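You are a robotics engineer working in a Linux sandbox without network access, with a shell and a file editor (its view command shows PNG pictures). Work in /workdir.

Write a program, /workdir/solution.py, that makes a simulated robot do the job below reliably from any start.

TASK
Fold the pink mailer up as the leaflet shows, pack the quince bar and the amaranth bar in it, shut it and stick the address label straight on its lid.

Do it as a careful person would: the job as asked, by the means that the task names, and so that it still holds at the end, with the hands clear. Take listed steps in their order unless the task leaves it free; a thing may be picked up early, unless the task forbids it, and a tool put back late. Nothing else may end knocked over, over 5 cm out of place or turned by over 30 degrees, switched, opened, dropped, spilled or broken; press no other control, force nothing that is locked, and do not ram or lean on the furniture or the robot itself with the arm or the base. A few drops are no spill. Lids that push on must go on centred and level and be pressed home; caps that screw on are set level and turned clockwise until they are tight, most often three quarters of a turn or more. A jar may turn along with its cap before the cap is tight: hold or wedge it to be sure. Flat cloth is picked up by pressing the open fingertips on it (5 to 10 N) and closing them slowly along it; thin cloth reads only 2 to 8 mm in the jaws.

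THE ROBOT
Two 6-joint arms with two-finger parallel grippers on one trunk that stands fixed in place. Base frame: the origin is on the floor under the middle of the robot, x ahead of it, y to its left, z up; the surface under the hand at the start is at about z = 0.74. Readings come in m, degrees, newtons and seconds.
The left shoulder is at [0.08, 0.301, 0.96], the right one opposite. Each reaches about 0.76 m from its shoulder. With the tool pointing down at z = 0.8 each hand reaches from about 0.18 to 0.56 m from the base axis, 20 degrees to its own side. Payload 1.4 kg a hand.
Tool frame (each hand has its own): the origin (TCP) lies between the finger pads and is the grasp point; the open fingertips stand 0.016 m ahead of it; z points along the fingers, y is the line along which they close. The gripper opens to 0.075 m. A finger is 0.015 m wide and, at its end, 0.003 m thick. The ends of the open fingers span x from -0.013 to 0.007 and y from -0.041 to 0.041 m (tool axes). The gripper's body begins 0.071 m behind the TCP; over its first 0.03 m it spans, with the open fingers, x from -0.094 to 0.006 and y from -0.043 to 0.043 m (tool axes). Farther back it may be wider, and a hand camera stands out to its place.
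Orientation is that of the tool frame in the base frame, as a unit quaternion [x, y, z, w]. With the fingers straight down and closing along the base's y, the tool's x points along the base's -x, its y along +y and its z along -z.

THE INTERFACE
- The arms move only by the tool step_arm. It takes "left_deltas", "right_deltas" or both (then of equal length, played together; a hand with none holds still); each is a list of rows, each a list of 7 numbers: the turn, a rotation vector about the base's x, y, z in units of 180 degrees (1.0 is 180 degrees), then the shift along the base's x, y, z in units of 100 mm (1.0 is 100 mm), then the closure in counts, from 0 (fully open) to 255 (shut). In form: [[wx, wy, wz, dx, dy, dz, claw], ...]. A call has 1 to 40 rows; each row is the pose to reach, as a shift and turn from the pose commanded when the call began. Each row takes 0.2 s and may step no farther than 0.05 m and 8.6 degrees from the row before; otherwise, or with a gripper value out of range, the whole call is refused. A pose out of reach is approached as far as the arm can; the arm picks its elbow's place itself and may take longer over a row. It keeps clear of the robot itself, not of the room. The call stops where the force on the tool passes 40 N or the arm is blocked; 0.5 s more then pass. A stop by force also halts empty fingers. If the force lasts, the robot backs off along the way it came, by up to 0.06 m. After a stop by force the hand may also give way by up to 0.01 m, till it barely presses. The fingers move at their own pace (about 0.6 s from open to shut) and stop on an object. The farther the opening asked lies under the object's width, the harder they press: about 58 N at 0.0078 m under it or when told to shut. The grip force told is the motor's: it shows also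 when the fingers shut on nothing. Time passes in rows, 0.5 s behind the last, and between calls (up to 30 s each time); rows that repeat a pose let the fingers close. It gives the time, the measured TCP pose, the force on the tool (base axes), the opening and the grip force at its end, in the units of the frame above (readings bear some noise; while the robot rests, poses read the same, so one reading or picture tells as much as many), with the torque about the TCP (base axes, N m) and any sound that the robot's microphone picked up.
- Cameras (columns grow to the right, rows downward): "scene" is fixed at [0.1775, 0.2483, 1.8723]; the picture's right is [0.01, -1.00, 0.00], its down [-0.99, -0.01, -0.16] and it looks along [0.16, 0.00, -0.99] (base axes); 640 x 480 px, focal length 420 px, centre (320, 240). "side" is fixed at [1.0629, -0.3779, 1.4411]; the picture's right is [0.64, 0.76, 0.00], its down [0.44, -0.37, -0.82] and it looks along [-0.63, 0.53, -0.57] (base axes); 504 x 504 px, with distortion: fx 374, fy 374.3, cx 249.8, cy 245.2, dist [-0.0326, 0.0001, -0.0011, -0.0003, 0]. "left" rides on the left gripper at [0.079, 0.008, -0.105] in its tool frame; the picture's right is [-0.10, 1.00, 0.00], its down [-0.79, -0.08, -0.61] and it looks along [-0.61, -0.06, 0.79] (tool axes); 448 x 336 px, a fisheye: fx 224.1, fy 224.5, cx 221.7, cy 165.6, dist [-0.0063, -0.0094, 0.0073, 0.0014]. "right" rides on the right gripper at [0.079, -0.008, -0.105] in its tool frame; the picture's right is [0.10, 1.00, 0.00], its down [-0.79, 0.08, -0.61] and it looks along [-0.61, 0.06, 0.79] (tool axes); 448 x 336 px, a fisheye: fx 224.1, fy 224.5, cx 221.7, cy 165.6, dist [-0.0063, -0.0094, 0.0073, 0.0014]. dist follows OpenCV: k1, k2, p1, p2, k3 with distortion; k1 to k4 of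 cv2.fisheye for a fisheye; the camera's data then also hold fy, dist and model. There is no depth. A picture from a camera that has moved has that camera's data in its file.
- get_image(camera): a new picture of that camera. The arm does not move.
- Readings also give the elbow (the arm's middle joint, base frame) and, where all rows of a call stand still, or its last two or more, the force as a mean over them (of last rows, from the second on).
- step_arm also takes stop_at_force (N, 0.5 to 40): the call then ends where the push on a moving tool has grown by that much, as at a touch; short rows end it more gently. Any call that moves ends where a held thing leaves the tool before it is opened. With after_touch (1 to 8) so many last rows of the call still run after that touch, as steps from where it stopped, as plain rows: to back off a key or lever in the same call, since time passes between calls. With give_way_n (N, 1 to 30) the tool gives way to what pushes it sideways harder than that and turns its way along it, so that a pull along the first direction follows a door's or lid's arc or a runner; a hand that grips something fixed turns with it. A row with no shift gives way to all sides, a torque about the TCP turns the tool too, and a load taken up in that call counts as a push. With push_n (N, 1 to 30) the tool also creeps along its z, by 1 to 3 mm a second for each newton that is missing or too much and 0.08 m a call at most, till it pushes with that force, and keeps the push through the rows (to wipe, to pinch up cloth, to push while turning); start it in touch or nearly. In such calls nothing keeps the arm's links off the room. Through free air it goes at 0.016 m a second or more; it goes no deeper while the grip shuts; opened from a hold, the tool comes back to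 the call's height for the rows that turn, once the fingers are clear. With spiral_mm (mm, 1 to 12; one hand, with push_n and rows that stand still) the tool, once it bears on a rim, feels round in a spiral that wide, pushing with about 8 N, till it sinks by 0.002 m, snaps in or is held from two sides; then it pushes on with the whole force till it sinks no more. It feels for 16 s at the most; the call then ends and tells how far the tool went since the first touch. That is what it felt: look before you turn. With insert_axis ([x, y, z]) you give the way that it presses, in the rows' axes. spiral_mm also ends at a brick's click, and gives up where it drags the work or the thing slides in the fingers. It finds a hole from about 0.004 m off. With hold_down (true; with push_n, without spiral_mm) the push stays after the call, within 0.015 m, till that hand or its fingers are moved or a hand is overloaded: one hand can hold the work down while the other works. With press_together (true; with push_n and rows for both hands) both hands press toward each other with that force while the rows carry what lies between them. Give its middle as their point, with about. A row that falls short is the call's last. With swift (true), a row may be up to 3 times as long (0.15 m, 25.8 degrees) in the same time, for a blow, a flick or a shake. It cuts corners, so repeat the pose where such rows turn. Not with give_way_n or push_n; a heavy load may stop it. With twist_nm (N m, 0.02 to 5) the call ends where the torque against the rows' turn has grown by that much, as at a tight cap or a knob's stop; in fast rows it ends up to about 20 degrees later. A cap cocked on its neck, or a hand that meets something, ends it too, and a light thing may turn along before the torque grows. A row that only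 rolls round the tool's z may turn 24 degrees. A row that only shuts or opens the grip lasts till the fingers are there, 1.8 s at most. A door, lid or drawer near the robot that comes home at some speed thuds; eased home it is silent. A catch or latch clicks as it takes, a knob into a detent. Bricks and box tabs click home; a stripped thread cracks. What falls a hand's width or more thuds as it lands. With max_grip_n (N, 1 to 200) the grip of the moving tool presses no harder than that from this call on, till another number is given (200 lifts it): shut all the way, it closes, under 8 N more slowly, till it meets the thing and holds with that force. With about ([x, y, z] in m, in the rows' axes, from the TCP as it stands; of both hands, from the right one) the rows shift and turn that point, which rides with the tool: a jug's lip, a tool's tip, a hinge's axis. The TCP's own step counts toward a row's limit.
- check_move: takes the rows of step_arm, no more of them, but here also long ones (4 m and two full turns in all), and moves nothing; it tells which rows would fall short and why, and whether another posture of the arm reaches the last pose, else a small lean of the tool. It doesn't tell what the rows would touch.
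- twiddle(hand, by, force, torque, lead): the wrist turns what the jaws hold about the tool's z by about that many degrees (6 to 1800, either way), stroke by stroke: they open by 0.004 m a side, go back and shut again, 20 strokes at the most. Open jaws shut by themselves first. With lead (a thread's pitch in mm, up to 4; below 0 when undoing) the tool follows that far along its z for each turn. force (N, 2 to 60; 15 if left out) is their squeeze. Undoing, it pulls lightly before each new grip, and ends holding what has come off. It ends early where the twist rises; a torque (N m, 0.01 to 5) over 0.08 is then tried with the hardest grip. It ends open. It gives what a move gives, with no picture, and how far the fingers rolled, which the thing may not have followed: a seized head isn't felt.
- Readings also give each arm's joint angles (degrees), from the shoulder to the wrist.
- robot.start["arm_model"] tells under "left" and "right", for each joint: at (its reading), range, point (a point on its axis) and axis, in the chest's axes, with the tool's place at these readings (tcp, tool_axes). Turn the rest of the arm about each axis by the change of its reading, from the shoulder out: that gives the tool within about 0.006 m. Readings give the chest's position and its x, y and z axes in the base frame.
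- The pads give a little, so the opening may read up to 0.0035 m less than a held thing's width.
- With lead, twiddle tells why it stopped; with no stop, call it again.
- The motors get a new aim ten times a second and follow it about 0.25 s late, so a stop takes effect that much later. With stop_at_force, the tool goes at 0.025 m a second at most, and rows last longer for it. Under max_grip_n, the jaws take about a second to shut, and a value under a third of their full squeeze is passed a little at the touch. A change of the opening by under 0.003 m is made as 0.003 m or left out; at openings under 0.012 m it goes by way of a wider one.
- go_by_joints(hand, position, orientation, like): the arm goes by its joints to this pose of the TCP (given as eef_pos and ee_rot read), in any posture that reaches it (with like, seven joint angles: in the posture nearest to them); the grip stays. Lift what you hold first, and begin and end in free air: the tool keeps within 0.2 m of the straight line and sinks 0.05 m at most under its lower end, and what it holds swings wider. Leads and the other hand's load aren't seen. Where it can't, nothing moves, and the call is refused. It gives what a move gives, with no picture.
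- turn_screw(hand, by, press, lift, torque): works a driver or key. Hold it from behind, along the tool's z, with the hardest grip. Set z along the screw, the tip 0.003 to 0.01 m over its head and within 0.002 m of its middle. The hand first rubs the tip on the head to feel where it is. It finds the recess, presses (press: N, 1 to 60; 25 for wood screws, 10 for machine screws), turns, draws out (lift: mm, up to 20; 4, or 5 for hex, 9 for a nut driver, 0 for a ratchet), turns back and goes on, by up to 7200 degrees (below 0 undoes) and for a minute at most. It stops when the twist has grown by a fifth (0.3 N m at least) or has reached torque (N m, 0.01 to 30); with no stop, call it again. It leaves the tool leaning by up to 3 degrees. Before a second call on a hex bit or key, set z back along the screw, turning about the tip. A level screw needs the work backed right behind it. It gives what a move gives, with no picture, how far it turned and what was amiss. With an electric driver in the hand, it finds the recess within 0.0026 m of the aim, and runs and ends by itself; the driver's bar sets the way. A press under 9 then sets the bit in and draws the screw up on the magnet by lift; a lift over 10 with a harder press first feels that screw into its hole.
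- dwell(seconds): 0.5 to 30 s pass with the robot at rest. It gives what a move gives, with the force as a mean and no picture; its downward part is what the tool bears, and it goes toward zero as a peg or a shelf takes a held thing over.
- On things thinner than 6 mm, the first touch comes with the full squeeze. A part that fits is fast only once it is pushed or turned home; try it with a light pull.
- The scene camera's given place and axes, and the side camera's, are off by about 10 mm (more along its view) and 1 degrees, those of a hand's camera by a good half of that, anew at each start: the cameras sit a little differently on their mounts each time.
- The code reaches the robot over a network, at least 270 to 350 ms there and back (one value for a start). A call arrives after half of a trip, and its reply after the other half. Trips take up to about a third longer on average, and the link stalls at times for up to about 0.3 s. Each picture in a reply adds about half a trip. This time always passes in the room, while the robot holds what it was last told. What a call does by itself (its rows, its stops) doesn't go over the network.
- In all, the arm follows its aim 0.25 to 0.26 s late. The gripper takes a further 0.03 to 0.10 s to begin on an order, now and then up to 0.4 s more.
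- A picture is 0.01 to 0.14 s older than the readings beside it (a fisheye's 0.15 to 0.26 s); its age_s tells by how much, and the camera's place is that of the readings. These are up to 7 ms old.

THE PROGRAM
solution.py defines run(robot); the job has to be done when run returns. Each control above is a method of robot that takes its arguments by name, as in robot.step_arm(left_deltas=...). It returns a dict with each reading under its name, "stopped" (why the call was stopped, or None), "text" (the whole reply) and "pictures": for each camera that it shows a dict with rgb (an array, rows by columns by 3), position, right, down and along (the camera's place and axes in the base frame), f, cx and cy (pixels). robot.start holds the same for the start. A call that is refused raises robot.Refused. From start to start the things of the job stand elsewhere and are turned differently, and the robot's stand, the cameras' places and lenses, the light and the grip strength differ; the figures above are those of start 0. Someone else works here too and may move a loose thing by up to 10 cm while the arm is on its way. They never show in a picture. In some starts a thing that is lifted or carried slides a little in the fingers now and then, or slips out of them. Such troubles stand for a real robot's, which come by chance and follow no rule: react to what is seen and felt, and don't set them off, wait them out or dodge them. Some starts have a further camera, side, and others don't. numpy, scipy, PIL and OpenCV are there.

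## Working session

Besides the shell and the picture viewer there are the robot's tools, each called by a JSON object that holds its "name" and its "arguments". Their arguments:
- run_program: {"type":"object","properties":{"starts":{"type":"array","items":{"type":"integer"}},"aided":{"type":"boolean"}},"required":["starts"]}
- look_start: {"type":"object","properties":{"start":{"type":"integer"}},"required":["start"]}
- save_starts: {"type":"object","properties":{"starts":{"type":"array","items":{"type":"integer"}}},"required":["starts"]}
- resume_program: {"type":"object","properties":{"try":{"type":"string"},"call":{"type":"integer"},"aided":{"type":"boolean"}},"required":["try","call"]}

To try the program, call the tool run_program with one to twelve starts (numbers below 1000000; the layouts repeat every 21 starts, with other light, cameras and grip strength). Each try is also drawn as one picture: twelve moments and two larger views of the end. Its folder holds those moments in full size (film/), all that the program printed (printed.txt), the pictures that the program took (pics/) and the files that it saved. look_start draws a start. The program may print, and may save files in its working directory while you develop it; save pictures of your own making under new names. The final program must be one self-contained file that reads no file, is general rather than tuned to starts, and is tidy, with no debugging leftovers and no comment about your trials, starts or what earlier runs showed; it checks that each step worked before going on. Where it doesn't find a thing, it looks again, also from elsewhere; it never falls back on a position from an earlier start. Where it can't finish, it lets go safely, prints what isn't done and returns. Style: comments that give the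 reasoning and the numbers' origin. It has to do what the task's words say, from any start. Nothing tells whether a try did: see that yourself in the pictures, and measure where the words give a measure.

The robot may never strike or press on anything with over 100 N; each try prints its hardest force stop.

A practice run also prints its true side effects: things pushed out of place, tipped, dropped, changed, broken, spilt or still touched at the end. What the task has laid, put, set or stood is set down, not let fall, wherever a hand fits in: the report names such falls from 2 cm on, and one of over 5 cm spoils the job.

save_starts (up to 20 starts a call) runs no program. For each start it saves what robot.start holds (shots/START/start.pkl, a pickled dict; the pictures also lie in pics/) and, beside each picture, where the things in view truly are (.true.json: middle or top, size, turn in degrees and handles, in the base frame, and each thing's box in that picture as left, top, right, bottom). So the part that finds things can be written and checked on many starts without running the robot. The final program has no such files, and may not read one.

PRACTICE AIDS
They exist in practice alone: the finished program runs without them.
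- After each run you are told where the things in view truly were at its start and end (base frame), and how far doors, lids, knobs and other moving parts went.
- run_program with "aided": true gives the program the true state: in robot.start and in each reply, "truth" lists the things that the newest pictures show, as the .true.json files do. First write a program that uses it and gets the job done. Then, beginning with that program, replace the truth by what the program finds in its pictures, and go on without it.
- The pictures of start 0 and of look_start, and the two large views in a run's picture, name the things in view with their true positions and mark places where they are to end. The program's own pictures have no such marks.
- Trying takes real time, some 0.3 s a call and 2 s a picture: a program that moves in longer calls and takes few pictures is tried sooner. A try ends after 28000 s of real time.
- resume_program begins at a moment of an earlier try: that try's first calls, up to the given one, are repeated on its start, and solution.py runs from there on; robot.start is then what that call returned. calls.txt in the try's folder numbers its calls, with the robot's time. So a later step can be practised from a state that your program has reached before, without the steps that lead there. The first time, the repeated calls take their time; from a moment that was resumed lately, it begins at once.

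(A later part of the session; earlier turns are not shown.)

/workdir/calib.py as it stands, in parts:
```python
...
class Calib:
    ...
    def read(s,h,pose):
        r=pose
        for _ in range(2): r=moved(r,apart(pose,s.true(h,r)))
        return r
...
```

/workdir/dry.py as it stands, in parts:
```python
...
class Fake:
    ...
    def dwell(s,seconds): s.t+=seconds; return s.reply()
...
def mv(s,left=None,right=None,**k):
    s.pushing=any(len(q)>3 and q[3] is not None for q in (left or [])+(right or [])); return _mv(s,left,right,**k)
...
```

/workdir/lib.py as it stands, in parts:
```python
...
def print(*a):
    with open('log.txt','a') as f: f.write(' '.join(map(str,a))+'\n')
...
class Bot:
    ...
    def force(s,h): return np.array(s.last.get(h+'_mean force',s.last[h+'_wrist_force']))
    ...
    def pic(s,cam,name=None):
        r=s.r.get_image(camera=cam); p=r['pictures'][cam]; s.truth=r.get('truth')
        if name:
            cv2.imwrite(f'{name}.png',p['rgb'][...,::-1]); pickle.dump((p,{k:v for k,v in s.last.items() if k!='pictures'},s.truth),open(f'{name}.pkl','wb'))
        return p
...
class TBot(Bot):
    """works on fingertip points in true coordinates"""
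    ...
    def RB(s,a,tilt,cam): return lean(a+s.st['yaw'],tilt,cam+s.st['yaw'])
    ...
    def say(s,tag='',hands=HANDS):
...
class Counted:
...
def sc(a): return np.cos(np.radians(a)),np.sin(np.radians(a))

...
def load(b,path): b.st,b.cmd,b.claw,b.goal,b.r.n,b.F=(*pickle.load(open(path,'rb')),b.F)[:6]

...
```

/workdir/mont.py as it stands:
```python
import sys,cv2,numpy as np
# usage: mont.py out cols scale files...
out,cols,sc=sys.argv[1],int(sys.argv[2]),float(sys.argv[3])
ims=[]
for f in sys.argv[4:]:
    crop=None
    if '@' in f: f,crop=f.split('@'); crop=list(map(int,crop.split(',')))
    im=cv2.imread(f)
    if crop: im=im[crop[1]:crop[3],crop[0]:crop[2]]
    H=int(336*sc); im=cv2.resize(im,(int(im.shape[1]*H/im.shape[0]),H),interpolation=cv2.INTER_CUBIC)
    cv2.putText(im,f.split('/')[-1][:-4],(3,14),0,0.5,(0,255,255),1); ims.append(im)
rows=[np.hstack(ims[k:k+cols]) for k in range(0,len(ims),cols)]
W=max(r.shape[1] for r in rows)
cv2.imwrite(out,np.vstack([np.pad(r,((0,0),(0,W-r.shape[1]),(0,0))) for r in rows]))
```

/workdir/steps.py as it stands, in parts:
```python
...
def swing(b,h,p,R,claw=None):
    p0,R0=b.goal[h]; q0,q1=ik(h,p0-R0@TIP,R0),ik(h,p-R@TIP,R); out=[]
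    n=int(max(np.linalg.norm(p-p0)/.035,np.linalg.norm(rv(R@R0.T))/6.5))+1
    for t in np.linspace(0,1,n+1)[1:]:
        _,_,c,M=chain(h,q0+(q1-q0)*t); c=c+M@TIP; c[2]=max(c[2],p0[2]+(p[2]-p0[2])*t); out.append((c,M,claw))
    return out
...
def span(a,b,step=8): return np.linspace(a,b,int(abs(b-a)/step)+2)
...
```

```bash
cd /workdir; cat >> steps.py <<'E'
def lidpt(lam,r,tau=None,off=4.5):
    """(y,z) just off the outside of the lid (or, with tau, of the tuck), and the inward normal"""
    d=lambda a:np.array([-sc(a)[1],sc(a)[0]]); o=np.array([52.,69.5]); a=lam
    if tau is not None: o=o+99.5*d(lam); a=lam+tau
    return o+r*d(a)-off*d(a+90),d(a+90)
def lid(b):
    B=b.B; RP=b.RB(0,50,270)
    def P(lam,r,N=1):
        p,n=lidpt(lam,r,off=6); return (B(-25,*p),RP,255,b.V(0,*n)*N)
    def T(lam,tau,N,r=48,off=4.5):
        p,n=lidpt(lam,r,tau,off); R=rot(b.V(1,0,0),np.interp(lam+tau,(80,130),(15,30)))@b.RB(180,15,0)
        return (B(12,*p),R,255,b.V(0,*n)*N)
    b.mv(left=swing(b,'left',B(-150,90,170),RP,255)+[(B(-25,85,160),)],right=swing(b,'right',B(150,-110,170),T(60,0,0)[1],255),v=0.15)
    b.mv(left=[P(a,85-a/2.4) for a in span(0,62,8)],v=0.06); b.say('lid')
    b.mv(right=[T(60,0,0,off=40),T(60,0,0,off=12)],v=0.15)
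    b.mv(right=[T(60,0,0),T(66,12,1),T(72,26,1)],v=0.04); b.say('tuck')
    b.mv(left=[(B(-25,20,120),None,None,O),(B(-25,78,100),),(B(0,72,52),b.RB(-10,55,260))],v=0.12); b.mv(left=[(B(0,60,52),)],v=0.03); b.say('stop')
    for part in ([(78,36,1),(76,52,1.5)],[(66,68,2),(56,85,2.5)],[(49,100,3),(51,114,3.5)],[(61,113,3.5)]):
        b.mv(right=[T(*q) for q in part],v=0.03); b.say('tuck')
    b.pic('right','in'); b.pic('scene','ins')
    b.mv(right=[(B(12,-52,84),None,None,O),(B(12,-75,110),)],v=0.03); b.say('off')
    b.pic('right','off')
    b.mv(right=[(B(12,-60,150),),(B(12,-28,135),)],v=0.1)
    for z in (95,80,72,68):
        b.mv(right=[(B(12,-30,z),)],v=0.03); b.say('press'); print(b.force('right'))
    b.mv(right=[(None,None,None,-Z*12),(None,)]); b.say('press')
    b.mv(right=[(B(12,-30,130),None,None,O)],left=[(B(0,80,60),),(B(-120,90,130),)]); b.say('off'); b.last=b.r.dwell(seconds=10); b.pic('right','end'); b.say('end')
E
cat > solution.py <<'E'
import sys; sys.path.insert(0,'/workdir')
from steps import *
def run(robot):
    b=TBot(Counted(robot),'/workdir/cal_2.pkl'); B=b.B
    load(b,'/workdir/runs/044_start2/172.state'); b.st.update(x=.394,y=.072,yaw=-81)
    lid(b)
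E
python dry.py | grep -E "margin|slab|hands"
```

```text
(no output)
```

{"name": "resume_program", "arguments": {"try": "044_start2", "call": 172, "aided": true}}

```text
start 2: the program ran to its end; ended at 523 s after 2 calls; force stops 0; side effects: dulces box lid is still touched; picture: runs/045_start2/film.png
truly, at the start (base frame, m): pink mailer middle [0.375, -0.019, 0.741], turned -68.0 degrees; quince bar middle [0.354, 0.323, 0.75], turned 17.0 degrees; pink mailer inside top [0.378, -0.018, 0.743], turned -68.0 degrees; amaranth bar middle [0.543, 0.259, 0.749], turned -116.0 degrees; address label middle [0.458, -0.297, 0.815], turned -123.0 degrees; pink mailer front wall middle [0.296, -0.051, 0.741], turned to 0.0 degrees (shut 90.0, open 0.0); pink mailer right front ear middle [0.337, -0.15, 0.741], turned to -0.0 degrees (shut 90.0, open 0.0); pink mailer left inner wall middle [0.301, 0.163, 0.741], turned to -0.0 degrees (shut 90.0, open 0.0); pink mailer left wall top middle [0.315, 0.129, 0.741], turned to -0.0 degrees (shut 90.0, open 0.0); pink mailer right outer wall middle [0.421, -0.133, 0.741], turned to -0.0 degrees (shut 90.0, open 0.0); pink mailer left outer wall middle [0.329, 0.094, 0.741], turned to -0.0 degrees (shut 90.0, open 0.0); pink mailer right wall top middle [0.435, -0.167, 0.741], turned to -0.0 degrees (shut 90.0, open 0.0); pink mailer left back ear middle [0.412, 0.112, 0.741], turned to 0.0 degrees (shut 90.0, open 0.0); pink mailer left front ear middle [0.256, 0.049, 0.741], turned to -0.0 degrees (shut 90.0, open 0.0); pink mailer right inner wall middle [0.448, -0.201, 0.741], turned to -0.0 degrees (shut 90.0, open 0.0); pink mailer right back ear middle [0.493, -0.088, 0.741], turned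 to 0.0 degrees (shut 90.0, open 0.0)
truly, at the end (base frame, m): pink mailer middle [0.352, 0.063, 0.741], turned -64.0 degrees; quince bar middle [0.355, 0.066, 0.753], turned -65.0 degrees; pink mailer inside top [0.355, 0.065, 0.743], turned -64.0 degrees; amaranth bar middle [0.358, 0.056, 0.772], turned 104.0 degrees; address label middle [0.41, -0.258, 0.74], turned -126.0 degrees; pink mailer lid middle [0.395, 0.083, 0.859], turned to 2.5 degrees (shut 90.0, open 0.0); pink mailer left lid wing middle [0.339, 0.142, 0.857], turned to 89.3 degrees (shut 90.0, open 0.0); pink mailer back wall middle [0.398, 0.085, 0.776], turned to 90.8 degrees (shut 90.0, open 0.0); pink mailer tuck flap middle [0.39, 0.081, 0.939], turned to 2.4 degrees (shut 90.0, open 0.0); pink mailer left wall top middle [0.315, 0.14, 0.81], turned to 82.4 degrees (shut 90.0, open 0.0); pink mailer left back ear middle [0.341, 0.152, 0.774], turned to 89.5 degrees (shut 90.0, open 0.0); pink mailer right lid wing middle [0.406, 0.002, 0.857], turned to 88.2 degrees (shut 90.0, open 0.0); pink mailer left inner wall middle [0.317, 0.136, 0.777], turned to 97.0 degrees (shut 90.0, open 0.0); pink mailer left outer wall middle [0.314, 0.143, 0.776], turned to 89.6 degrees (shut 90.0, open 0.0); pink mailer right wall top middle [0.389, -0.014, 0.81], turned to 84.1 degrees (shut 90.0, open 0.0); pink mailer front wall middle [0.305, 0.04, 0.775], turned to 89.5 degrees (shut 90.0, open 0.0)
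truly, parts that move: pink mailer front wall turns from 90 (shut) to 0 (open) degrees: 0 at the start, 0 to 89.5 on the way, 89.5 at the end; pink mailer right front ear turns from 90 (shut) to 0 (open) degrees: -0 at the start, -0 to -0 on the way, -0 at the end; pink mailer left inner wall turns from 90 (shut) to 0 (open) degrees: -0 at the start, -0 to 97.5 on the way, 97 at the end; pink mailer left wall top turns from 90 (shut) to 0 (open) degrees: -0 at the start, -0 to 82.9 on the way, 82.4 at the end; pink mailer right outer wall turns from 90 (shut) to 0 (open) degrees: -0 at the start, -0 to 90.4 on the way, 89.6 at the end; pink mailer left outer wall turns from 90 (shut) to 0 (open) degrees: -0 at the start, -0 to 90.1 on the way, 89.6 at the end; pink mailer right wall top turns from 90 (shut) to 0 (open) degrees: -0 at the start, -0 to 84.6 on the way, 84.1 at the end; pink mailer left back ear turns from 90 (shut) to 0 (open) degrees: 0 at the start, 0 to 89.6 on the way, 89.5 at the end
```

```bash
cd /workdir; D=$(ls -d runs/* | tail -1); cat $D/log.txt; python mont.py tmp/a.png 4 0.9 $D/in.png $D/off.png $D/end.png $D/ins.png@220,180,420,380
```

```text
#174 lid l -25,2,101 r 153,-111,167 Lwing=89 back=91 Lwall top=82 Lbear=90 Rwing=88 Linner=97 Louter=90 Rwall top=84 front=90 box off 2,-43 yaw 17 tilt 0[ WARN:0@0.009] global loadsave.cpp:275 findDecoder imread_('runs/045_start2/in.png'): can't open/read file: check file path/integrity
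Traceback (most recent call last):
  File "/workdir/mont.py", line 10, in <module>
    H=int(336*sc); im=cv2.resize(im,(int(im.shape[1]*H/im.shape[0]),H),interpolation=cv2.INTER_CUBIC)
                                         ^^^^^^^^
AttributeError: 'NoneType' object has no attribute 'shape'
```

View /workdir/tmp/a.png

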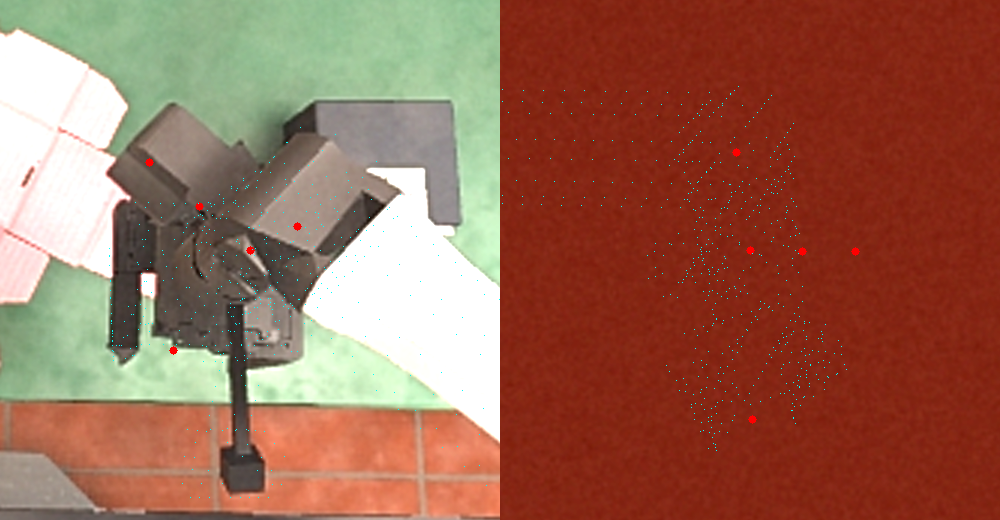

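```bash
cd /workdir; python - <<'E'
s=open('steps.py').read()
s=s.replace("right=swing(b,'right',B(150,-110,170),T(60,0,0)[1],255),v=0.15)\n","right=swing(b,'right',B(70,-70,105),b.RB(150,55,240),255)+[(B(42,-47,76),)],v=0.15)\n    b.mv(right=[(B(42,-47,68),None,None,-Z*8)],v=0.02); b.say('rim')\n")
s=s.replace("b.mv(left=[P(a,85-a/2.4) for a in span(0,62,8)],v=0.06); b.say('lid')","b.mv(left=[P(a,80-a/2.4) for a in span(0,56,8)],v=0.06); b.say('lid')")
s=s.replace("b.mv(right=[T(60,0,0,off=40),T(60,0,0,off=12)],v=0.15)","b.mv(right=[(B(42,-49,76),None,None,O),(B(120,-100,130),),(B(110,-100,200),T(60,0,0)[1]),T(56,0,0,off=35),T(56,0,0,off=12)],v=0.15); b.say('free')")
s=s.replace("b.mv(right=[T(60,0,0),T(66,12,1)","b.mv(right=[T(56,0,0),T(64,12,1)").replace("B(0,72,52)","B(0,72,56)").replace("B(0,60,52)","B(0,60,56)")
open('steps.py','w').write(s)
E
python dry.py | grep -E "margin|slab|hands"
```

```text
(no output)
```

{"name": "resume_program", "arguments": {"try": "044_start2", "call": 172, "aided": true}}

```text
start 2: the program ran to its end; ended at 530 s after 4 calls; force stops 0; side effects: dulces box lid is still touched; picture: runs/046_start2/film.png
truly, at the start (base frame, m): pink mailer middle [0.375, -0.019, 0.741], turned -68.0 degrees; quince bar middle [0.354, 0.323, 0.75], turned 17.0 degrees; pink mailer inside top [0.378, -0.018, 0.743], turned -68.0 degrees; amaranth bar middle [0.543, 0.259, 0.749], turned -116.0 degrees; address label middle [0.458, -0.297, 0.815], turned -123.0 degrees; pink mailer front wall middle [0.296, -0.051, 0.741], turned to 0.0 degrees (shut 90.0, open 0.0); pink mailer right front ear middle [0.337, -0.15, 0.741], turned to -0.0 degrees (shut 90.0, open 0.0); pink mailer left inner wall middle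 [0.301, 0.163, 0.741], turned to -0.0 degrees (shut 90.0, open 0.0); pink mailer left wall top middle [0.315, 0.129, 0.741], turned to -0.0 degrees (shut 90.0, open 0.0); pink mailer right outer wall middle [0.421, -0.133, 0.741], turned to -0.0 degrees (shut 90.0, open 0.0); pink mailer left outer wall middle [0.329, 0.094, 0.741], turned to -0.0 degrees (shut 90.0, open 0.0); pink mailer right wall top middle [0.435, -0.167, 0.741], turned to -0.0 degrees (shut 90.0, open 0.0); pink mailer left back ear middle [0.412, 0.112, 0.741], turned to 0.0 degrees (shut 90.0, open 0.0); pink mailer left front ear middle [0.256, 0.049, 0.741], turned to -0.0 degrees (shut 90.0, open 0.0); pink mailer right inner wall middle [0.448, -0.201, 0.741], turned to -0.0 degrees (shut 90.0, open 0.0); pink mailer right back ear middle [0.493, -0.088, 0.741], turned to 0.0 degrees (shut 90.0, open 0.0)
truly, at the end (base frame, m): pink mailer middle [0.367, 0.07, 0.741], turned -71.0 degrees; quince bar middle [0.371, 0.073, 0.753], turned -71.0 degrees; pink mailer inside top [0.371, 0.072, 0.743], turned -71.0 degrees; amaranth bar middle [0.373, 0.063, 0.772], turned 98.0 degrees; address label middle [0.41, -0.258, 0.74], turned -126.0 degrees; pink mailer lid middle [0.399, 0.081, 0.857], turned to 17.7 degrees (shut 90.0, open 0.0); pink mailer tuck flap middle [0.373, 0.072, 0.932], turned to 2.5 degrees (shut 90.0, open 0.0); pink mailer left lid wing middle [0.352, 0.147, 0.848], turned to 89.4 degrees (shut 90.0, open 0.0); pink mailer back wall middle [0.415, 0.087, 0.776], turned to 91.1 degrees (shut 90.0, open 0.0); pink mailer left wall top middle [0.34, 0.151, 0.81], turned to 82.4 degrees (shut 90.0, open 0.0); pink mailer right lid wing middle [0.402, 0.0, 0.848],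 turned to 88.4 degrees (shut 90.0, open 0.0); pink mailer left inner wall middle [0.341, 0.147, 0.777], turned to 96.9 degrees (shut 90.0, open 0.0); pink mailer left outer wall middle [0.339, 0.154, 0.776], turned to 89.6 degrees (shut 90.0, open 0.0); pink mailer right wall top middle [0.394, -0.01, 0.81], turned to 84.1 degrees (shut 90.0, open 0.0); pink mailer front wall middle [0.318, 0.054, 0.775], turned to 90.0 degrees (shut 90.0, open 0.0); pink mailer right inner wall middle [0.393, -0.007, 0.777], turned to 95.2 degrees (shut 90.0, open 0.0)
truly, parts that move: pink mailer front wall turns from 90 (shut) to 0 (open) degrees: 0 at the start, 0 to 90.5 on the way, 90 at the end; pink mailer right front ear turns from 90 (shut) to 0 (open) degrees: -0 at the start, -0 to 89.5 on the way, 89.5 at the end; pink mailer left inner wall turns from 90 (shut) to 0 (open) degrees: -0 at the start, -0 to 96.9 on the way, 96.9 at the end; pink mailer left wall top turns from 90 (shut) to 0 (open) degrees: -0 at the start, -0 to 82.4 on the way, 82.4 at the end; pink mailer right outer wall turns from 90 (shut) to 0 (open) degrees: -0 at the start, -0 to 89.6 on the way, 89.6 at the end; pink mailer left outer wall turns from 90 (shut) to 0 (open) degrees: -0 at the start, -0 to 89.6 on the way, 89.6 at the end; pink mailer right wall top turns from 90 (shut) to 0 (open) degrees: -0 at the start, -0 to 84.1 on the way, 84.1 at the end; pink mailer left back ear turns from 90 (shut) to 0 (open) degrees: 0 at the start, 0 to 0 on the way, 0 at the end
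```

```bash
cd /workdir; D=$(ls -d runs/* | tail -1); cat $D/log.txt; ls $D/*.png
```

```text
#174 rim l -23,85,160 r 44,-49,70 Rfear=90 Rwall top=84 Rinner=95 front=90 Router=90 Rwing=88 Lwing=90 back=90 Lwall top=82 
#175 lid l -21,17,112 e4,8,5 r 44,-49,70 lid=37 Rwing=103 
#176 free l -25,9,106 r 15,-66,160 lid=18 Rwing=88 Linner=97 Louter=90 box off -2,-27 yaw 10 tilt 0
runs/046_start2/film.png
```

```bash
cd /workdir; python - <<'E'
s=open('steps.py').read()
s=s[:s.index('def lid(b):')]+'''def lid(b):
    B=b.B; RP=b.RB(0,50,270)
    def P(lam,r,N=1):
        p,n=lidpt(lam,r,off=6); return (B(15,*p),RP,255,b.V(0,*n)*N)
    def T(lam,tau,N,r=48,off=4.5):
        p,n=lidpt(lam,r,tau,off); R=rot(b.V(1,0,0),np.interp(lam+tau,(60,130),(10,30)))@b.RB(0,25,180)
        return (B(12,*p),R,255,b.V(0,*n)*N)
    b.mv(left=swing(b,'left',B(-150,90,170),RP,255)+[(B(15,85,160),)],right=swing(b,'right',B(125,-5,115),b.RB(180,50,270),255)+[(B(84,0,82),)],v=0.15)
    b.mv(right=[(B(83,0,72),),(None,None,None,-Z*16)],v=0.02); b.say('rim')
    for part in (span(0,40,8),span(48,72,8)):
        b.mv(left=[P(a,80-a/4) for a in part],v=0.06); b.say('lid')
    b.last=b.r.dwell(seconds=5)
    b.mv(left=[P(a,70,0) for a in span(72,25,12)]+[(B(0,20,190),),T(45,0,0,off=40),T(45,0,0,off=12)],v=0.12); b.say('free')
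    for part in ([(45,0,0),(60,10,1),(72,24,1)],[(78,36,1),(76,52,1.5)],[(66,68,2),(56,85,2.5)],[(49,100,3),(51,114,3.5)],[(61,113,3.5)]):
        b.mv(left=[T(*q) for q in part],v=0.03); b.say('tuck')
    b.pic('left','in'); b.pic('scene','ins')
    b.mv(left=[(B(12,-52,84),None,None,O),(B(12,-75,110),)],v=0.03); b.say('off')
    b.pic('left','off')
    b.mv(left=[(B(12,-60,150),),(B(12,-28,135),)],right=[(None,None,None,O),(B(130,0,115),)],v=0.1)
    for z in (95,80,72,68):
        b.mv(left=[(B(12,-30,z),)],v=0.03); b.say('press'); print(b.force('left'))
    b.mv(left=[(None,None,None,-Z*12),(None,)]); b.say('press')
    b.mv(left=[(B(12,-30,130),None,None,O)]); b.say('off'); b.last=b.r.dwell(seconds=10); b.pic('left','end'); b.say('end')
'''
open('steps.py','w').write(s)
E
python dry.py | grep -E "margin|slab|hands"
```

```text
(no output)
```

{"name": "resume_program", "arguments": {"try": "044_start2", "call": 172, "aided": true}}

```text
start 2: the program ran to its end; ended at 578 s after 24 calls; force stops 0; side effects: none; picture: runs/047_start2/film.png
truly, at the start (base frame, m): pink mailer middle [0.375, -0.019, 0.741], turned -68.0 degrees; quince bar middle [0.354, 0.323, 0.75], turned 17.0 degrees; pink mailer inside top [0.378, -0.018, 0.743], turned -68.0 degrees; amaranth bar middle [0.543, 0.259, 0.749], turned -116.0 degrees; address label middle [0.458, -0.297, 0.815], turned -123.0 degrees; pink mailer front wall middle [0.296, -0.051, 0.741], turned to 0.0 degrees (shut 90.0, open 0.0); pink mailer right front ear middle [0.337, -0.15, 0.741], turned to -0.0 degrees (shut 90.0, open 0.0); pink mailer left inner wall middle [0.301, 0.163, 0.741], turned to -0.0 degrees (shut 90.0, open 0.0); pink mailer left wall top middle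 [0.315, 0.129, 0.741], turned to -0.0 degrees (shut 90.0, open 0.0); pink mailer right outer wall middle [0.421, -0.133, 0.741], turned to -0.0 degrees (shut 90.0, open 0.0); pink mailer left outer wall middle [0.329, 0.094, 0.741], turned to -0.0 degrees (shut 90.0, open 0.0); pink mailer right wall top middle [0.435, -0.167, 0.741], turned to -0.0 degrees (shut 90.0, open 0.0); pink mailer left back ear middle [0.412, 0.112, 0.741], turned to 0.0 degrees (shut 90.0, open 0.0); pink mailer left front ear middle [0.256, 0.049, 0.741], turned to -0.0 degrees (shut 90.0, open 0.0); pink mailer right inner wall middle [0.448, -0.201, 0.741], turned to -0.0 degrees (shut 90.0, open 0.0); pink mailer right back ear middle [0.493, -0.088, 0.741], turned to 0.0 degrees (shut 90.0, open 0.0)
truly, at the end (base frame, m): pink mailer middle [0.385, 0.079, 0.741], turned -83.0 degrees; quince bar middle [0.39, 0.081, 0.753], turned -83.0 degrees; pink mailer inside top [0.389, 0.08, 0.743], turned -83.0 degrees; amaranth bar middle [0.39, 0.07, 0.772], turned 85.0 degrees; address label middle [0.41, -0.258, 0.74], turned -126.0 degrees; pink mailer tuck flap middle [0.328, 0.073, 0.883], turned to 2.6 degrees (shut 90.0, open 0.0); pink mailer lid middle [0.394, 0.08, 0.838], turned to 54.1 degrees (shut 90.0, open 0.0); pink mailer right wall top middle [0.395, -0.005, 0.81], turned to 84.4 degrees (shut 90.0, open 0.0); pink mailer right lid wing middle [0.39, 0.002, 0.817], turned to 88.6 degrees (shut 90.0, open 0.0); pink mailer right outer wall middle [0.395, -0.009, 0.776], turned to 89.6 degrees (shut 90.0, open 0.0); pink mailer front wall middle [0.334, 0.073, 0.775], turned to 90.2 degrees (shut 90.0, open 0.0); pink mailer right inner wall middle [0.395, -0.002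, 0.777], turned to 95.0 degrees (shut 90.0, open 0.0); pink mailer left lid wing middle [0.372, 0.155, 0.817], turned to 89.5 degrees (shut 90.0, open 0.0); pink mailer left wall top middle [0.375, 0.164, 0.81], turned to 82.2 degrees (shut 90.0, open 0.0); pink mailer back wall middle [0.436, 0.085, 0.776], turned to 91.1 degrees (shut 90.0, open 0.0); pink mailer left inner wall middle [0.376, 0.16, 0.777], turned to 97.1 degrees (shut 90.0, open 0.0)
truly, parts that move: pink mailer front wall turns from 90 (shut) to 0 (open) degrees: 0 at the start, 0 to 91.1 on the way, 90.2 at the end; pink mailer right front ear turns from 90 (shut) to 0 (open) degrees: -0 at the start, -0 to 90 on the way, 89.5 at the end; pink mailer left inner wall turns from 90 (shut) to 0 (open) degrees: -0 at the start, -0 to 97.1 on the way, 97.1 at the end; pink mailer left wall top turns from 90 (shut) to 0 (open) degrees: -0 at the start, -0 to 82.4 on the way, 82.2 at the end; pink mailer right outer wall turns from 90 (shut) to 0 (open) degrees: -0 at the start, -0 to 90.4 on the way, 89.6 at the end; pink mailer left outer wall turns from 90 (shut) to 0 (open) degrees: -0 at the start, -0 to 89.6 on the way, 89.6 at the end; pink mailer right wall top turns from 90 (shut) to 0 (open) degrees: -0 at the start, -0 to 84.4 on the way, 84.4 at the end; pink mailer left back ear turns from 90 (shut) to 0 (open) degrees: 0 at the start, 0 to 0 on the way, 0 at the end
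```

```bash
cd /workdir; D=$(ls -d runs/* | tail -1); cat $D/log.txt; ls $D/*.png
```

```text
#174 rim l 16,85,159 r 87,-4,66 e4,-4,-6 Rwall top=84 Router=90 Rinner=95 Rwing=88 Rfear=90 Lwing=90 back=90 front=90 Lwall top=82 
#175 lid l 17,15,128 r 87,-4,66 e4,-4,-6 lid=30 
#176 lid l 17,-5,98 r 87,-4,66 e4,-4,-6 lid=62 
#178 free l 13,-44,182 r 87,-6,66 e4,-6,-6 tuck flap=3 lid=38 
#179 tuck l 13,-92,99 r 87,-6,66 e4,-6,-6 tuck flap=6 lid=76 
#180 tuck l 12,-89,67 r 87,-6,66 e4,-6,-6 tuck flap=16 lid=88 
#181 tuck l 11,-63,90 r 87,-6,66 e4,-6,-6 tuck flap=6 lid=81 
#182 tuck l 14,-34,93 e2,8,6 r 87,-6,66 e4,-6,-6 lid=76 
#183 tuck l 16,-34,79 e4,11,8 r 86,-6,66 e3,-6,-6 lid=86 
#186 off l 14,-74,110 r 86,-6,66 e3,-6,-6 lid=71 Lfear=90 
#189 press l 14,-29,97 r 134,-1,111 Linner=97 
[-0.8  0.3  1.7]
#190 press l 16,-28,82 r 134,-1,112 lid=82 
[-1.6  1.8  3.3]
#191 press l 16,-29,75 r 134,-1,112 lid=88 
[ 0.5 -1.1  0.5]
#192 press l 16,-26,74 e4,4,6 r 134,-1,112 tuck flap=3 
[-1.8  1.8  8.6]
#193 press l 14,-28,70 r 134,-1,112 
#194 off l 13,-30,130 r 134,-1,112 lid=54 box off -8,-8 yaw -2 tilt 0
#196 end l 13,-30,130 r 134,-1,112 box off -8,-8 yaw -2 tilt 0
runs/047_start2/end.png
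runs/047_start2/film.png
runs/047_start2/in.png
runs/047_start2/ins.png
runs/047_start2/off.png
```

```bash
cd /workdir; python - <<'E'
s=open('steps.py').read()
s=s.replace("([(45,0,0),(60,10,1),(72,24,1)],[(78,36,1),(76,52,1.5)],[(66,68,2),(56,85,2.5)],[(49,100,3),(51,114,3.5)],[(61,113,3.5)])","([(45,0,0),(60,3,1),(75,8,1),(86,16,1.5),(87,35,2),(87,55,2.5),(87,72,3),(87,86,4)],[(75,90,4),(62,96,4)],[(50,104,4)],[(46,116,4)],[(60,114,4)])").replace("(60,130),(10,30)","(60,150),(10,35)")
open('steps.py','w').write(s)
E
python dry.py | grep -E "margin|slab|hands"
```

```text
(no output)
```

{"name": "resume_program", "arguments": {"try": "044_start2", "call": 172, "aided": true}}

```text
start 2: the program ran to its end; ended at 546 s after 7 calls; force stops 0; side effects: dulces box flap is still touched; dulces box right side is still touched; dulces box right roll is still touched; picture: runs/048_start2/film.png
truly, at the start (base frame, m): pink mailer middle [0.375, -0.019, 0.741], turned -68.0 degrees; quince bar middle [0.354, 0.323, 0.75], turned 17.0 degrees; pink mailer inside top [0.378, -0.018, 0.743], turned -68.0 degrees; amaranth bar middle [0.543, 0.259, 0.749], turned -116.0 degrees; address label middle [0.458, -0.297, 0.815], turned -123.0 degrees; pink mailer front wall middle [0.296, -0.051, 0.741], turned to 0.0 degrees (shut 90.0, open 0.0); pink mailer right front ear middle [0.337, -0.15, 0.741], turned to -0.0 degrees (shut 90.0, open 0.0); pink mailer left inner wall middle [0.301, 0.163, 0.741], turned to -0.0 degrees (shut 90.0, open 0.0); pink mailer left wall top middle [0.315, 0.129, 0.741], turned to -0.0 degrees (shut 90.0, open 0.0); pink mailer right outer wall middle [0.421, -0.133, 0.741], turned to -0.0 degrees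 (shut 90.0, open 0.0); pink mailer left outer wall middle [0.329, 0.094, 0.741], turned to -0.0 degrees (shut 90.0, open 0.0); pink mailer right wall top middle [0.435, -0.167, 0.741], turned to -0.0 degrees (shut 90.0, open 0.0); pink mailer left back ear middle [0.412, 0.112, 0.741], turned to 0.0 degrees (shut 90.0, open 0.0); pink mailer left front ear middle [0.256, 0.049, 0.741], turned to -0.0 degrees (shut 90.0, open 0.0); pink mailer right inner wall middle [0.448, -0.201, 0.741], turned to -0.0 degrees (shut 90.0, open 0.0); pink mailer right back ear middle [0.493, -0.088, 0.741], turned to 0.0 degrees (shut 90.0, open 0.0)
truly, at the end (base frame, m): pink mailer middle [0.426, 0.075, 0.741], turned -87.0 degrees; quince bar middle [0.418, 0.075, 0.753], turned -84.0 degrees; pink mailer inside top [0.43, 0.075, 0.743], turned -87.0 degrees; amaranth bar middle [0.417, 0.064, 0.772], turned 85.0 degrees; address label middle [0.41, -0.258, 0.74], turned -126.0 degrees; pink mailer tuck flap middle [0.361, 0.071, 0.79], turned to 62.4 degrees (shut 90.0, open 0.0); pink mailer right wall top middle [0.431, -0.01, 0.81], turned to 84.3 degrees (shut 90.0, open 0.0); pink mailer front wall middle [0.375, 0.072, 0.775], turned to 91.2 degrees (shut 90.0, open 0.0); pink mailer right lid wing middle [0.43, -0.003, 0.788], turned to 89.2 degrees (shut 90.0, open 0.0); pink mailer right outer wall middle [0.431, -0.013, 0.776], turned to 90.3 degrees (shut 90.0, open 0.0); pink mailer right inner wall middle [0.43, -0.006, 0.777], turned to 95.1 degrees (shut 90.0, open 0.0); pink mailer lid middle [0.426, 0.075, 0.813], turned to 85.2 degrees (shut 90.0, open 0.0); pink mailer left lid wing middle [0.421, 0.152, 0.788], turned to 89.4 degrees (shut 90.0, open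 0.0); pink mailer left inner wall middle [0.421, 0.156, 0.777], turned to 96.9 degrees (shut 90.0, open 0.0); pink mailer back wall middle [0.477, 0.077, 0.776], turned to 91.2 degrees (shut 90.0, open 0.0); pink mailer left wall top middle [0.421, 0.16, 0.81], turned to 82.4 degrees (shut 90.0, open 0.0)
truly, parts that move: pink mailer front wall turns from 90 (shut) to 0 (open) degrees: 0 at the start, 0 to 91.2 on the way, 91.2 at the end; pink mailer right front ear turns from 90 (shut) to 0 (open) degrees: -0 at the start, -0 to 90 on the way, 90 at the end; pink mailer left inner wall turns from 90 (shut) to 0 (open) degrees: -0 at the start, -0 to 96.9 on the way, 96.9 at the end; pink mailer left wall top turns from 90 (shut) to 0 (open) degrees: -0 at the start, -0 to 82.4 on the way, 82.4 at the end; pink mailer right outer wall turns from 90 (shut) to 0 (open) degrees: -0 at the start, -0 to 90.4 on the way, 90.3 at the end; pink mailer left outer wall turns from 90 (shut) to 0 (open) degrees: -0 at the start, -0 to 89.6 on the way, 89.6 at the end; pink mailer right wall top turns from 90 (shut) to 0 (open) degrees: -0 at the start, -0 to 84.3 on the way, 84.3 at the end; pink mailer left back ear turns from 90 (shut) to 0 (open) degrees: 0 at the start, 0 to 0 on the way, 0 at the end
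```

```bash
cd /workdir; D=$(ls -d runs/* | tail -1); cat $D/log.txt | sed 's/ r 8[0-9],[^ ]* e[^ ]*//'; python mont.py tmp/a.png 4 0.9 $D/in.png $D/off.png $D/end.png $D/ins.png@220,180,420,380
```

```text
#174 rim l 17,85,158 Rwall top=84 Router=90 Rinner=95 Rwing=88 Rfear=90 Lwing=90 back=90 front=90 Lwall top=82 
#175 lid l 17,14,128 lid=31 
#176 lid l 17,-5,98 lid=62 
#178 free l 13,-44,181 tuck flap=3 lid=38 
#179 tuck l 13,-51,34 e1,7,7 tuck flap=62 lid=85 Linner=97 box off 2,32 yaw -6 tilt 0[ WARN:0@0.008] global loadsave.cpp:275 findDecoder imread_('runs/048_start2/in.png'): can't open/read file: check file path/integrity
Traceback (most recent call last):
  File "/workdir/mont.py", line 10, in <module>
    H=int(336*sc); im=cv2.resize(im,(int(im.shape[1]*H/im.shape[0]),H),interpolation=cv2.INTER_CUBIC)
                                         ^^^^^^^^
AttributeError: 'NoneType' object has no attribute 'shape'
```

```bash
cd /workdir; python - <<'E'
s=open('steps.py').read()
a=s.index("def lid(b):"); z=s.index("    for part in ([(45,0,0)")
s=s[:a]+'''def lid(b):
    B=b.B; RP=b.RB(190,50,280)
    def P(lam,r,N=1):
        p,n=lidpt(lam,r,off=6); return (B(-25,*p),RP,255,b.V(0,*n)*N)
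    def T(lam,tau,N,r=48,off=4.5):
        p,n=lidpt(lam,r,tau,off); R=rot(b.V(1,0,0),np.interp(lam+tau,(60,150),(10,35)))@b.RB(0,25,180)
        return (B(0,*p),R,255,b.V(0,*n)*N)
    b.mv(right=swing(b,'right',B(150,100,170),RP,255)+[(B(-25,85,160),)],left=swing(b,'left',B(-100,-100,100),b.RB(48,55,318),255)+[(B(-48,-66,56),),(B(-45,-59,56),)],v=0.15); b.say('rim')
    for part in (span(0,40,8),span(48,66,8)):
        b.mv(right=[P(a,80-a/4) for a in part],v=0.06); b.say('lid')
    b.mv(left=[(B(-110,-110,90),)],v=0.15)
    b.mv(right=[P(a,64) for a in (76,86)],v=0.05); b.say('lid')
    b.mv(right=[P(a,64,0) for a in span(86,30,12)]+[(B(-20,75,110),),(B(0,72,58),)],left=[(B(-130,-110,190),T(45,0,0)[1]),T(45,0,0,off=40),T(45,0,0,off=12)],v=0.12); b.say('free')
    b.mv(right=[(B(0,59,58),)],v=0.03)
'''+s[z:]
s=s.replace("([(45,0,0),(60,3,1),(75,8,1),(86,16,1.5),(87,35,2),(87,55,2.5),","([(45,0,0),(60,3,1),(75,8,1),(86,16,1.5),(87,35,2)],[(87,55,2.5),").replace("right=[(None,None,None,O),(B(130,0,115),)],v=0.1)","v=0.1)")
open('steps.py','w').write(s)
E
python dry.py | grep -E "margin|slab|hands"
```

```text
Traceback (most recent call last):
  File "/workdir/dry.py", line 45, in <module>
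    import solution; solution.run(fake)
                     ~~~~~~~~~~~~^^^^^^
  File "/workdir/solution.py", line 6, in run
    lid(b)
    ~~~^^^
  File "/workdir/steps.py", line 268, in lid
    b.mv(right=swing(b,'right',B(150,100,170),RP,255)+[(B(-25,85,160),)],left=swing(b,'left',B(-100,-100,100),b.RB(48,55,318),255)+[(B(-48,-66,56),),(B(-45,-59,56),)],v=0.15); b.say('rim')
               ~~~~~^^^^^^^^^^^^^^^^^^^^^^^^^^^^^^^^^
  File "/workdir/steps.py", line 22, in swing
    _,_,c,M=chain(h,q0+(q1-q0)*t); c=c+M@TIP; c[2]=max(c[2],p0[2]+(p[2]-p0[2])*t); out.append((c,M,claw))
                        ~~^~~
TypeError: unsupported operand type(s) for -: 'NoneType' and 'float'
```

{"name": "resume_program", "arguments": {"try": "044_start2", "call": 172, "aided": true}}

```text
start 2: the program crashed; ended at 514 s after 0 calls; force stops 0; side effects: none; picture: runs/049_start2/film.png
truly, at the start (base frame, m): pink mailer middle [0.375, -0.019, 0.741], turned -68.0 degrees; quince bar middle [0.354, 0.323, 0.75], turned 17.0 degrees; pink mailer inside top [0.378, -0.018, 0.743], turned -68.0 degrees; amaranth bar middle [0.543, 0.259, 0.749], turned -116.0 degrees; address label middle [0.458, -0.297, 0.815], turned -123.0 degrees; pink mailer front wall middle [0.296, -0.051, 0.741], turned to 0.0 degrees (shut 90.0, open 0.0); pink mailer right front ear middle [0.337, -0.15, 0.741], turned to -0.0 degrees (shut 90.0, open 0.0); pink mailer left inner wall middle [0.301, 0.163, 0.741], turned to -0.0 degrees (shut 90.0, open 0.0); pink mailer left wall top middle [0.315, 0.129, 0.741], turned to -0.0 degrees (shut 90.0, open 0.0); pink mailer right outer wall middle [0.421, -0.133, 0.741], turned to -0.0 degrees (shut 90.0, open 0.0);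 pink mailer left outer wall middle [0.329, 0.094, 0.741], turned to -0.0 degrees (shut 90.0, open 0.0); pink mailer right wall top middle [0.435, -0.167, 0.741], turned to -0.0 degrees (shut 90.0, open 0.0); pink mailer left back ear middle [0.412, 0.112, 0.741], turned to 0.0 degrees (shut 90.0, open 0.0); pink mailer left front ear middle [0.256, 0.049, 0.741], turned to -0.0 degrees (shut 90.0, open 0.0); pink mailer right inner wall middle [0.448, -0.201, 0.741], turned to -0.0 degrees (shut 90.0, open 0.0); pink mailer right back ear middle [0.493, -0.088, 0.741], turned to 0.0 degrees (shut 90.0, open 0.0)
truly, at the end (base frame, m): pink mailer middle [0.394, 0.072, 0.741], turned -81.0 degrees; quince bar middle [0.398, 0.074, 0.753], turned -81.0 degrees; pink mailer inside top [0.398, 0.072, 0.743], turned -81.0 degrees; amaranth bar middle [0.398, 0.063, 0.772], turned 88.0 degrees; address label middle [0.41, -0.258, 0.74], turned -126.0 degrees; pink mailer right lid wing middle [0.434, -0.001, 0.86], turned to 88.3 degrees (shut 90.0, open 0.0); pink mailer right wall top middle [0.407, -0.013, 0.81], turned to 84.1 degrees (shut 90.0, open 0.0); pink mailer right front ear middle [0.379, -0.017, 0.774], turned to 89.5 degrees (shut 90.0, open 0.0); pink mailer right inner wall middle [0.407, -0.009, 0.777], turned to 95.2 degrees (shut 90.0, open 0.0); pink mailer right outer wall middle [0.408, -0.016, 0.776], turned to 89.6 degrees (shut 90.0, open 0.0); pink mailer left lid wing middle [0.41, 0.152, 0.86], turned to 89.6 degrees (shut 90.0, open 0.0); pink mailer left wall top middle [0.381, 0.156, 0.81], turned to 82.4 degrees (shut 90.0, open 0.0); pink mailer front wall middle [0.343, 0.064, 0.775], turned to 89.5 degrees (shut 90.0, open 0.0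); pink mailer lid middle [0.447, 0.08, 0.859], turned to -1.4 degrees (shut 90.0, open 0.0); pink mailer left outer wall middle [0.38, 0.159, 0.776], turned to 89.6 degrees (shut 90.0, open 0.0); pink mailer tuck flap middle [0.448, 0.08, 0.94], turned to 2.3 degrees (shut 90.0, open 0.0)
truly, parts that move: pink mailer front wall turns from 90 (shut) to 0 (open) degrees: 0 at the start, 0 to 89.5 on the way, 89.5 at the end; pink mailer right front ear turns from 90 (shut) to 0 (open) degrees: -0 at the start, -0 to 89.5 on the way, 89.5 at the end; pink mailer left inner wall turns from 90 (shut) to 0 (open) degrees: -0 at the start, -0 to -0 on the way, -0 at the end; pink mailer left wall top turns from 90 (shut) to 0 (open) degrees: -0 at the start, -0 to 82.4 on the way, 82.4 at the end; pink mailer right outer wall turns from 90 (shut) to 0 (open) degrees: -0 at the start, -0 to 89.6 on the way, 89.6 at the end; pink mailer left outer wall turns from 90 (shut) to 0 (open) degrees: -0 at the start, -0 to 89.6 on the way, 89.6 at the end; pink mailer right wall top turns from 90 (shut) to 0 (open) degrees: -0 at the start, -0 to 84.1 on the way, 84.1 at the end; pink mailer left back ear turns from 90 (shut) to 0 (open) degrees: 0 at the start, 0 to 0 on the way, 0 at the end
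Traceback (most recent call last):
  File "solution.py", line 6, in run
    lid(b)
    ~~~^^^
  File "/workdir/steps.py", line 268, in lid
    b.mv(right=swing(b,'right',B(150,100,170),RP,255)+[(B(-25,85,160),)],left=swing(b,'left',B(-100,-100,100),b.RB(48,55,318),255)+[(B(-48,-66,56),),(B(-45,-59,56),)],v=0.15); b.say('rim')
               ~~~~~^^^^^^^^^^^^^^^^^^^^^^^^^^^^^^^^^
  File "/workdir/steps.py", line 22, in swing
    _,_,c,M=chain(h,q0+(q1-q0)*t); c=c+M@TIP; c[2]=max(c[2],p0[2]+(p[2]-p0[2])*t); out.append((c,M,claw))
                        ~~^~~
TypeError: unsupported operand type(s) for -: 'NoneType' and 'float'
```

```bash
cd /workdir; D=$(ls -d runs/* | tail -1); cat $D/log.txt; python mont.py tmp/a.png 4 0.9 $D/in.png $D/off.png $D/end.png $D/ins.png@220,180,420,380 2>&1 | tail -1
```

```text
AttributeError: 'NoneType' object has no attribute 'shape'cat: runs/049_start2/log.txt: No such file or directory
```

```bash
cd /workdir; python - <<'E'
s=open('steps.py').read()
a=s.index("def lid(b):"); t=s[a:]
t=t.replace("left","@@").replace("right","left").replace("@@","right").replace("B=b.B; RP=b.RB(190,50,280)","B=lambda x,y,z:b.B(-x,y,z); RP=b.RB(-8,52,262)").replace("b.RB(48,55,318)","b.RB(132,55,222)").replace("b.RB(0,25,180)","b.RB(180,25,0)")
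open('steps.py','w').write(s[:a]+t)
E
python dry.py 2>&1| grep -E "margin|slab|hands|Error"
```

```text
  near {'right slab': (np.float64(0.161), 14, 22), 'right': (-1, 'front', 16, 22)} | rim | lid | lid
  near {'right slab': (np.float64(0.135), 2, 3)} | lid
  near {'right slab': (np.float64(0.17), 6, 27)} | free
```

```bash
cd /workdir; sed -i 's/B(-100,-100,100)/B(-95,-72,95)/; s/\[(B(-110,-110,90),)\]/[(B(-55,-64,58),),(B(-135,-62,80),)]/; s/B(-130,-110,190)/B(-130,-80,200)/' steps.py; python dry.py 2>&1| grep -E "margin|slab|hands|Error"
```

```text
  near {'right slab': (np.float64(0.17), 14, 22), 'right': (-1, 'front', 16, 22)} | rim | lid | lid | lid | free
```

{"name": "resume_program", "arguments": {"try": "044_start2", "call": 172, "aided": true}}

```text
start 2: the program ran to its end; ended at 522 s after 2 calls; force stops 0; side effects: dulces box lid is still touched; dulces box front is still touched; picture: runs/050_start2/film.png
truly, at the start (base frame, m): pink mailer middle [0.375, -0.019, 0.741], turned -68.0 degrees; quince bar middle [0.354, 0.323, 0.75], turned 17.0 degrees; pink mailer inside top [0.378, -0.018, 0.743], turned -68.0 degrees; amaranth bar middle [0.543, 0.259, 0.749], turned -116.0 degrees; address label middle [0.458, -0.297, 0.815], turned -123.0 degrees; pink mailer front wall middle [0.296, -0.051, 0.741], turned to 0.0 degrees (shut 90.0, open 0.0); pink mailer right front ear middle [0.337, -0.15, 0.741], turned to -0.0 degrees (shut 90.0, open 0.0); pink mailer left inner wall middle [0.301, 0.163, 0.741], turned to -0.0 degrees (shut 90.0, open 0.0); pink mailer left wall top middle [0.315, 0.129, 0.741], turned to -0.0 degrees (shut 90.0, open 0.0); pink mailer right outer wall middle [0.421, -0.133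, 0.741], turned to -0.0 degrees (shut 90.0, open 0.0); pink mailer left outer wall middle [0.329, 0.094, 0.741], turned to -0.0 degrees (shut 90.0, open 0.0); pink mailer right wall top middle [0.435, -0.167, 0.741], turned to -0.0 degrees (shut 90.0, open 0.0); pink mailer left back ear middle [0.412, 0.112, 0.741], turned to 0.0 degrees (shut 90.0, open 0.0); pink mailer left front ear middle [0.256, 0.049, 0.741], turned to -0.0 degrees (shut 90.0, open 0.0); pink mailer right inner wall middle [0.448, -0.201, 0.741], turned to -0.0 degrees (shut 90.0, open 0.0); pink mailer right back ear middle [0.493, -0.088, 0.741], turned to 0.0 degrees (shut 90.0, open 0.0)
truly, at the end (base frame, m): pink mailer middle [0.384, 0.083, 0.756], turned -68.0 degrees; quince bar middle [0.384, 0.085, 0.768], turned -68.0 degrees; pink mailer inside top [0.387, 0.084, 0.759], turned -68.0 degrees; amaranth bar middle [0.381, 0.072, 0.786], turned 101.0 degrees; address label middle [0.41, -0.258, 0.74], turned -126.0 degrees; pink mailer lid middle [0.389, 0.085, 0.88], turned to 8.6 degrees (shut 90.0, open 0.0); pink mailer right lid wing middle [0.398, 0.005, 0.869], turned to 88.2 degrees (shut 90.0, open 0.0); pink mailer front wall middle [0.329, 0.061, 0.774], turned to 91.1 degrees (shut 90.0, open 0.0); pink mailer right wall top middle [0.397, -0.004, 0.822], turned to 84.2 degrees (shut 90.0, open 0.0); pink mailer right inner wall middle [0.405, 0.004, 0.79], turned to 95.2 degrees (shut 90.0, open 0.0); pink mailer right outer wall middle [0.408, -0.003, 0.789], turned to 89.6 degrees (shut 90.0, open 0.0); pink mailer back wall middle [0.42, 0.097, 0.803], turned to 91.1 degrees (shut 90.0, open 0.0); pink mailer tuck flap middle [0.356, 0.071, 0.952], turned to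 2.3 degrees (shut 90.0, open 0.0); pink mailer left lid wing middle [0.34, 0.148, 0.869], turned to 89.5 degrees (shut 90.0, open 0.0); pink mailer left wall top middle [0.333, 0.154, 0.822], turned to 82.4 degrees (shut 90.0, open 0.0); pink mailer left inner wall middle [0.343, 0.154, 0.79], turned to 96.9 degrees (shut 90.0, open 0.0)
truly, parts that move: pink mailer front wall turns from 90 (shut) to 0 (open) degrees: 0 at the start, 0 to 91.1 on the way, 91.1 at the end; pink mailer right front ear turns from 90 (shut) to 0 (open) degrees: -0 at the start, -0 to 89.5 on the way, 89.5 at the end; pink mailer left inner wall turns from 90 (shut) to 0 (open) degrees: -0 at the start, -0 to 96.9 on the way, 96.9 at the end; pink mailer left wall top turns from 90 (shut) to 0 (open) degrees: -0 at the start, -0 to 82.4 on the way, 82.4 at the end; pink mailer right outer wall turns from 90 (shut) to 0 (open) degrees: -0 at the start, -0 to 89.6 on the way, 89.6 at the end; pink mailer left outer wall turns from 90 (shut) to 0 (open) degrees: -0 at the start, -0 to 89.6 on the way, 89.6 at the end; pink mailer right wall top turns from 90 (shut) to 0 (open) degrees: -0 at the start, -0 to 84.2 on the way, 84.2 at the end; pink mailer left back ear turns from 90 (shut) to 0 (open) degrees: 0 at the start, 0 to 0 on the way, 0 at the end
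```

```bash
cd /workdir; D=$(ls -d runs/* | tail -1); cat $D/log.txt; python mont.py tmp/a.png 4 0.9 $D/in.png $D/off.png $D/end.png $D/ins.png@220,180,420,380 2>&1 | tail -1
```

```text
#173 rim l 26,86,159 r 48,-62,54 Rfear=90 front=90 Rwall top=84 Rinner=95 Router=90 Rwing=88 Lwing=90 back=90 Linner=97 
#174 lid l 25,15,126 r 48,-65,51 e3,-6,-5 lid=9 Lwall top=82 box off -12,-8 yaw 13 tilt 17
AttributeError: 'NoneType' object has no attribute 'shape'
```

```bash
cd /workdir; python - <<'E'
s=open('steps.py').read()
s=s.replace("B(-95,-72,95),b.RB(132,55,222),255)+[(B(-48,-66,56),),(B(-45,-59,56),)],v=0.15); b.say('rim')","B(-80,-65,105),b.RB(128,52,218),255)+[(B(-48,-46,78),)],v=0.15)\n    b.mv(right=[(B(-48,-46,69),),(None,None,None,-Z*10)],v=0.02); b.say('rim'); print(b.force('right'))")
s=s.replace("[(B(-55,-64,58),),(B(-135,-62,80),)]","[(B(-50,-50,74),None,None,O),(B(-65,-62,78),),(B(-135,-62,90),)]")
open('steps.py','w').write(s)
E
python dry.py 2>&1| grep -E "margin|slab|hands|Error"
```

```text
(no output)
```

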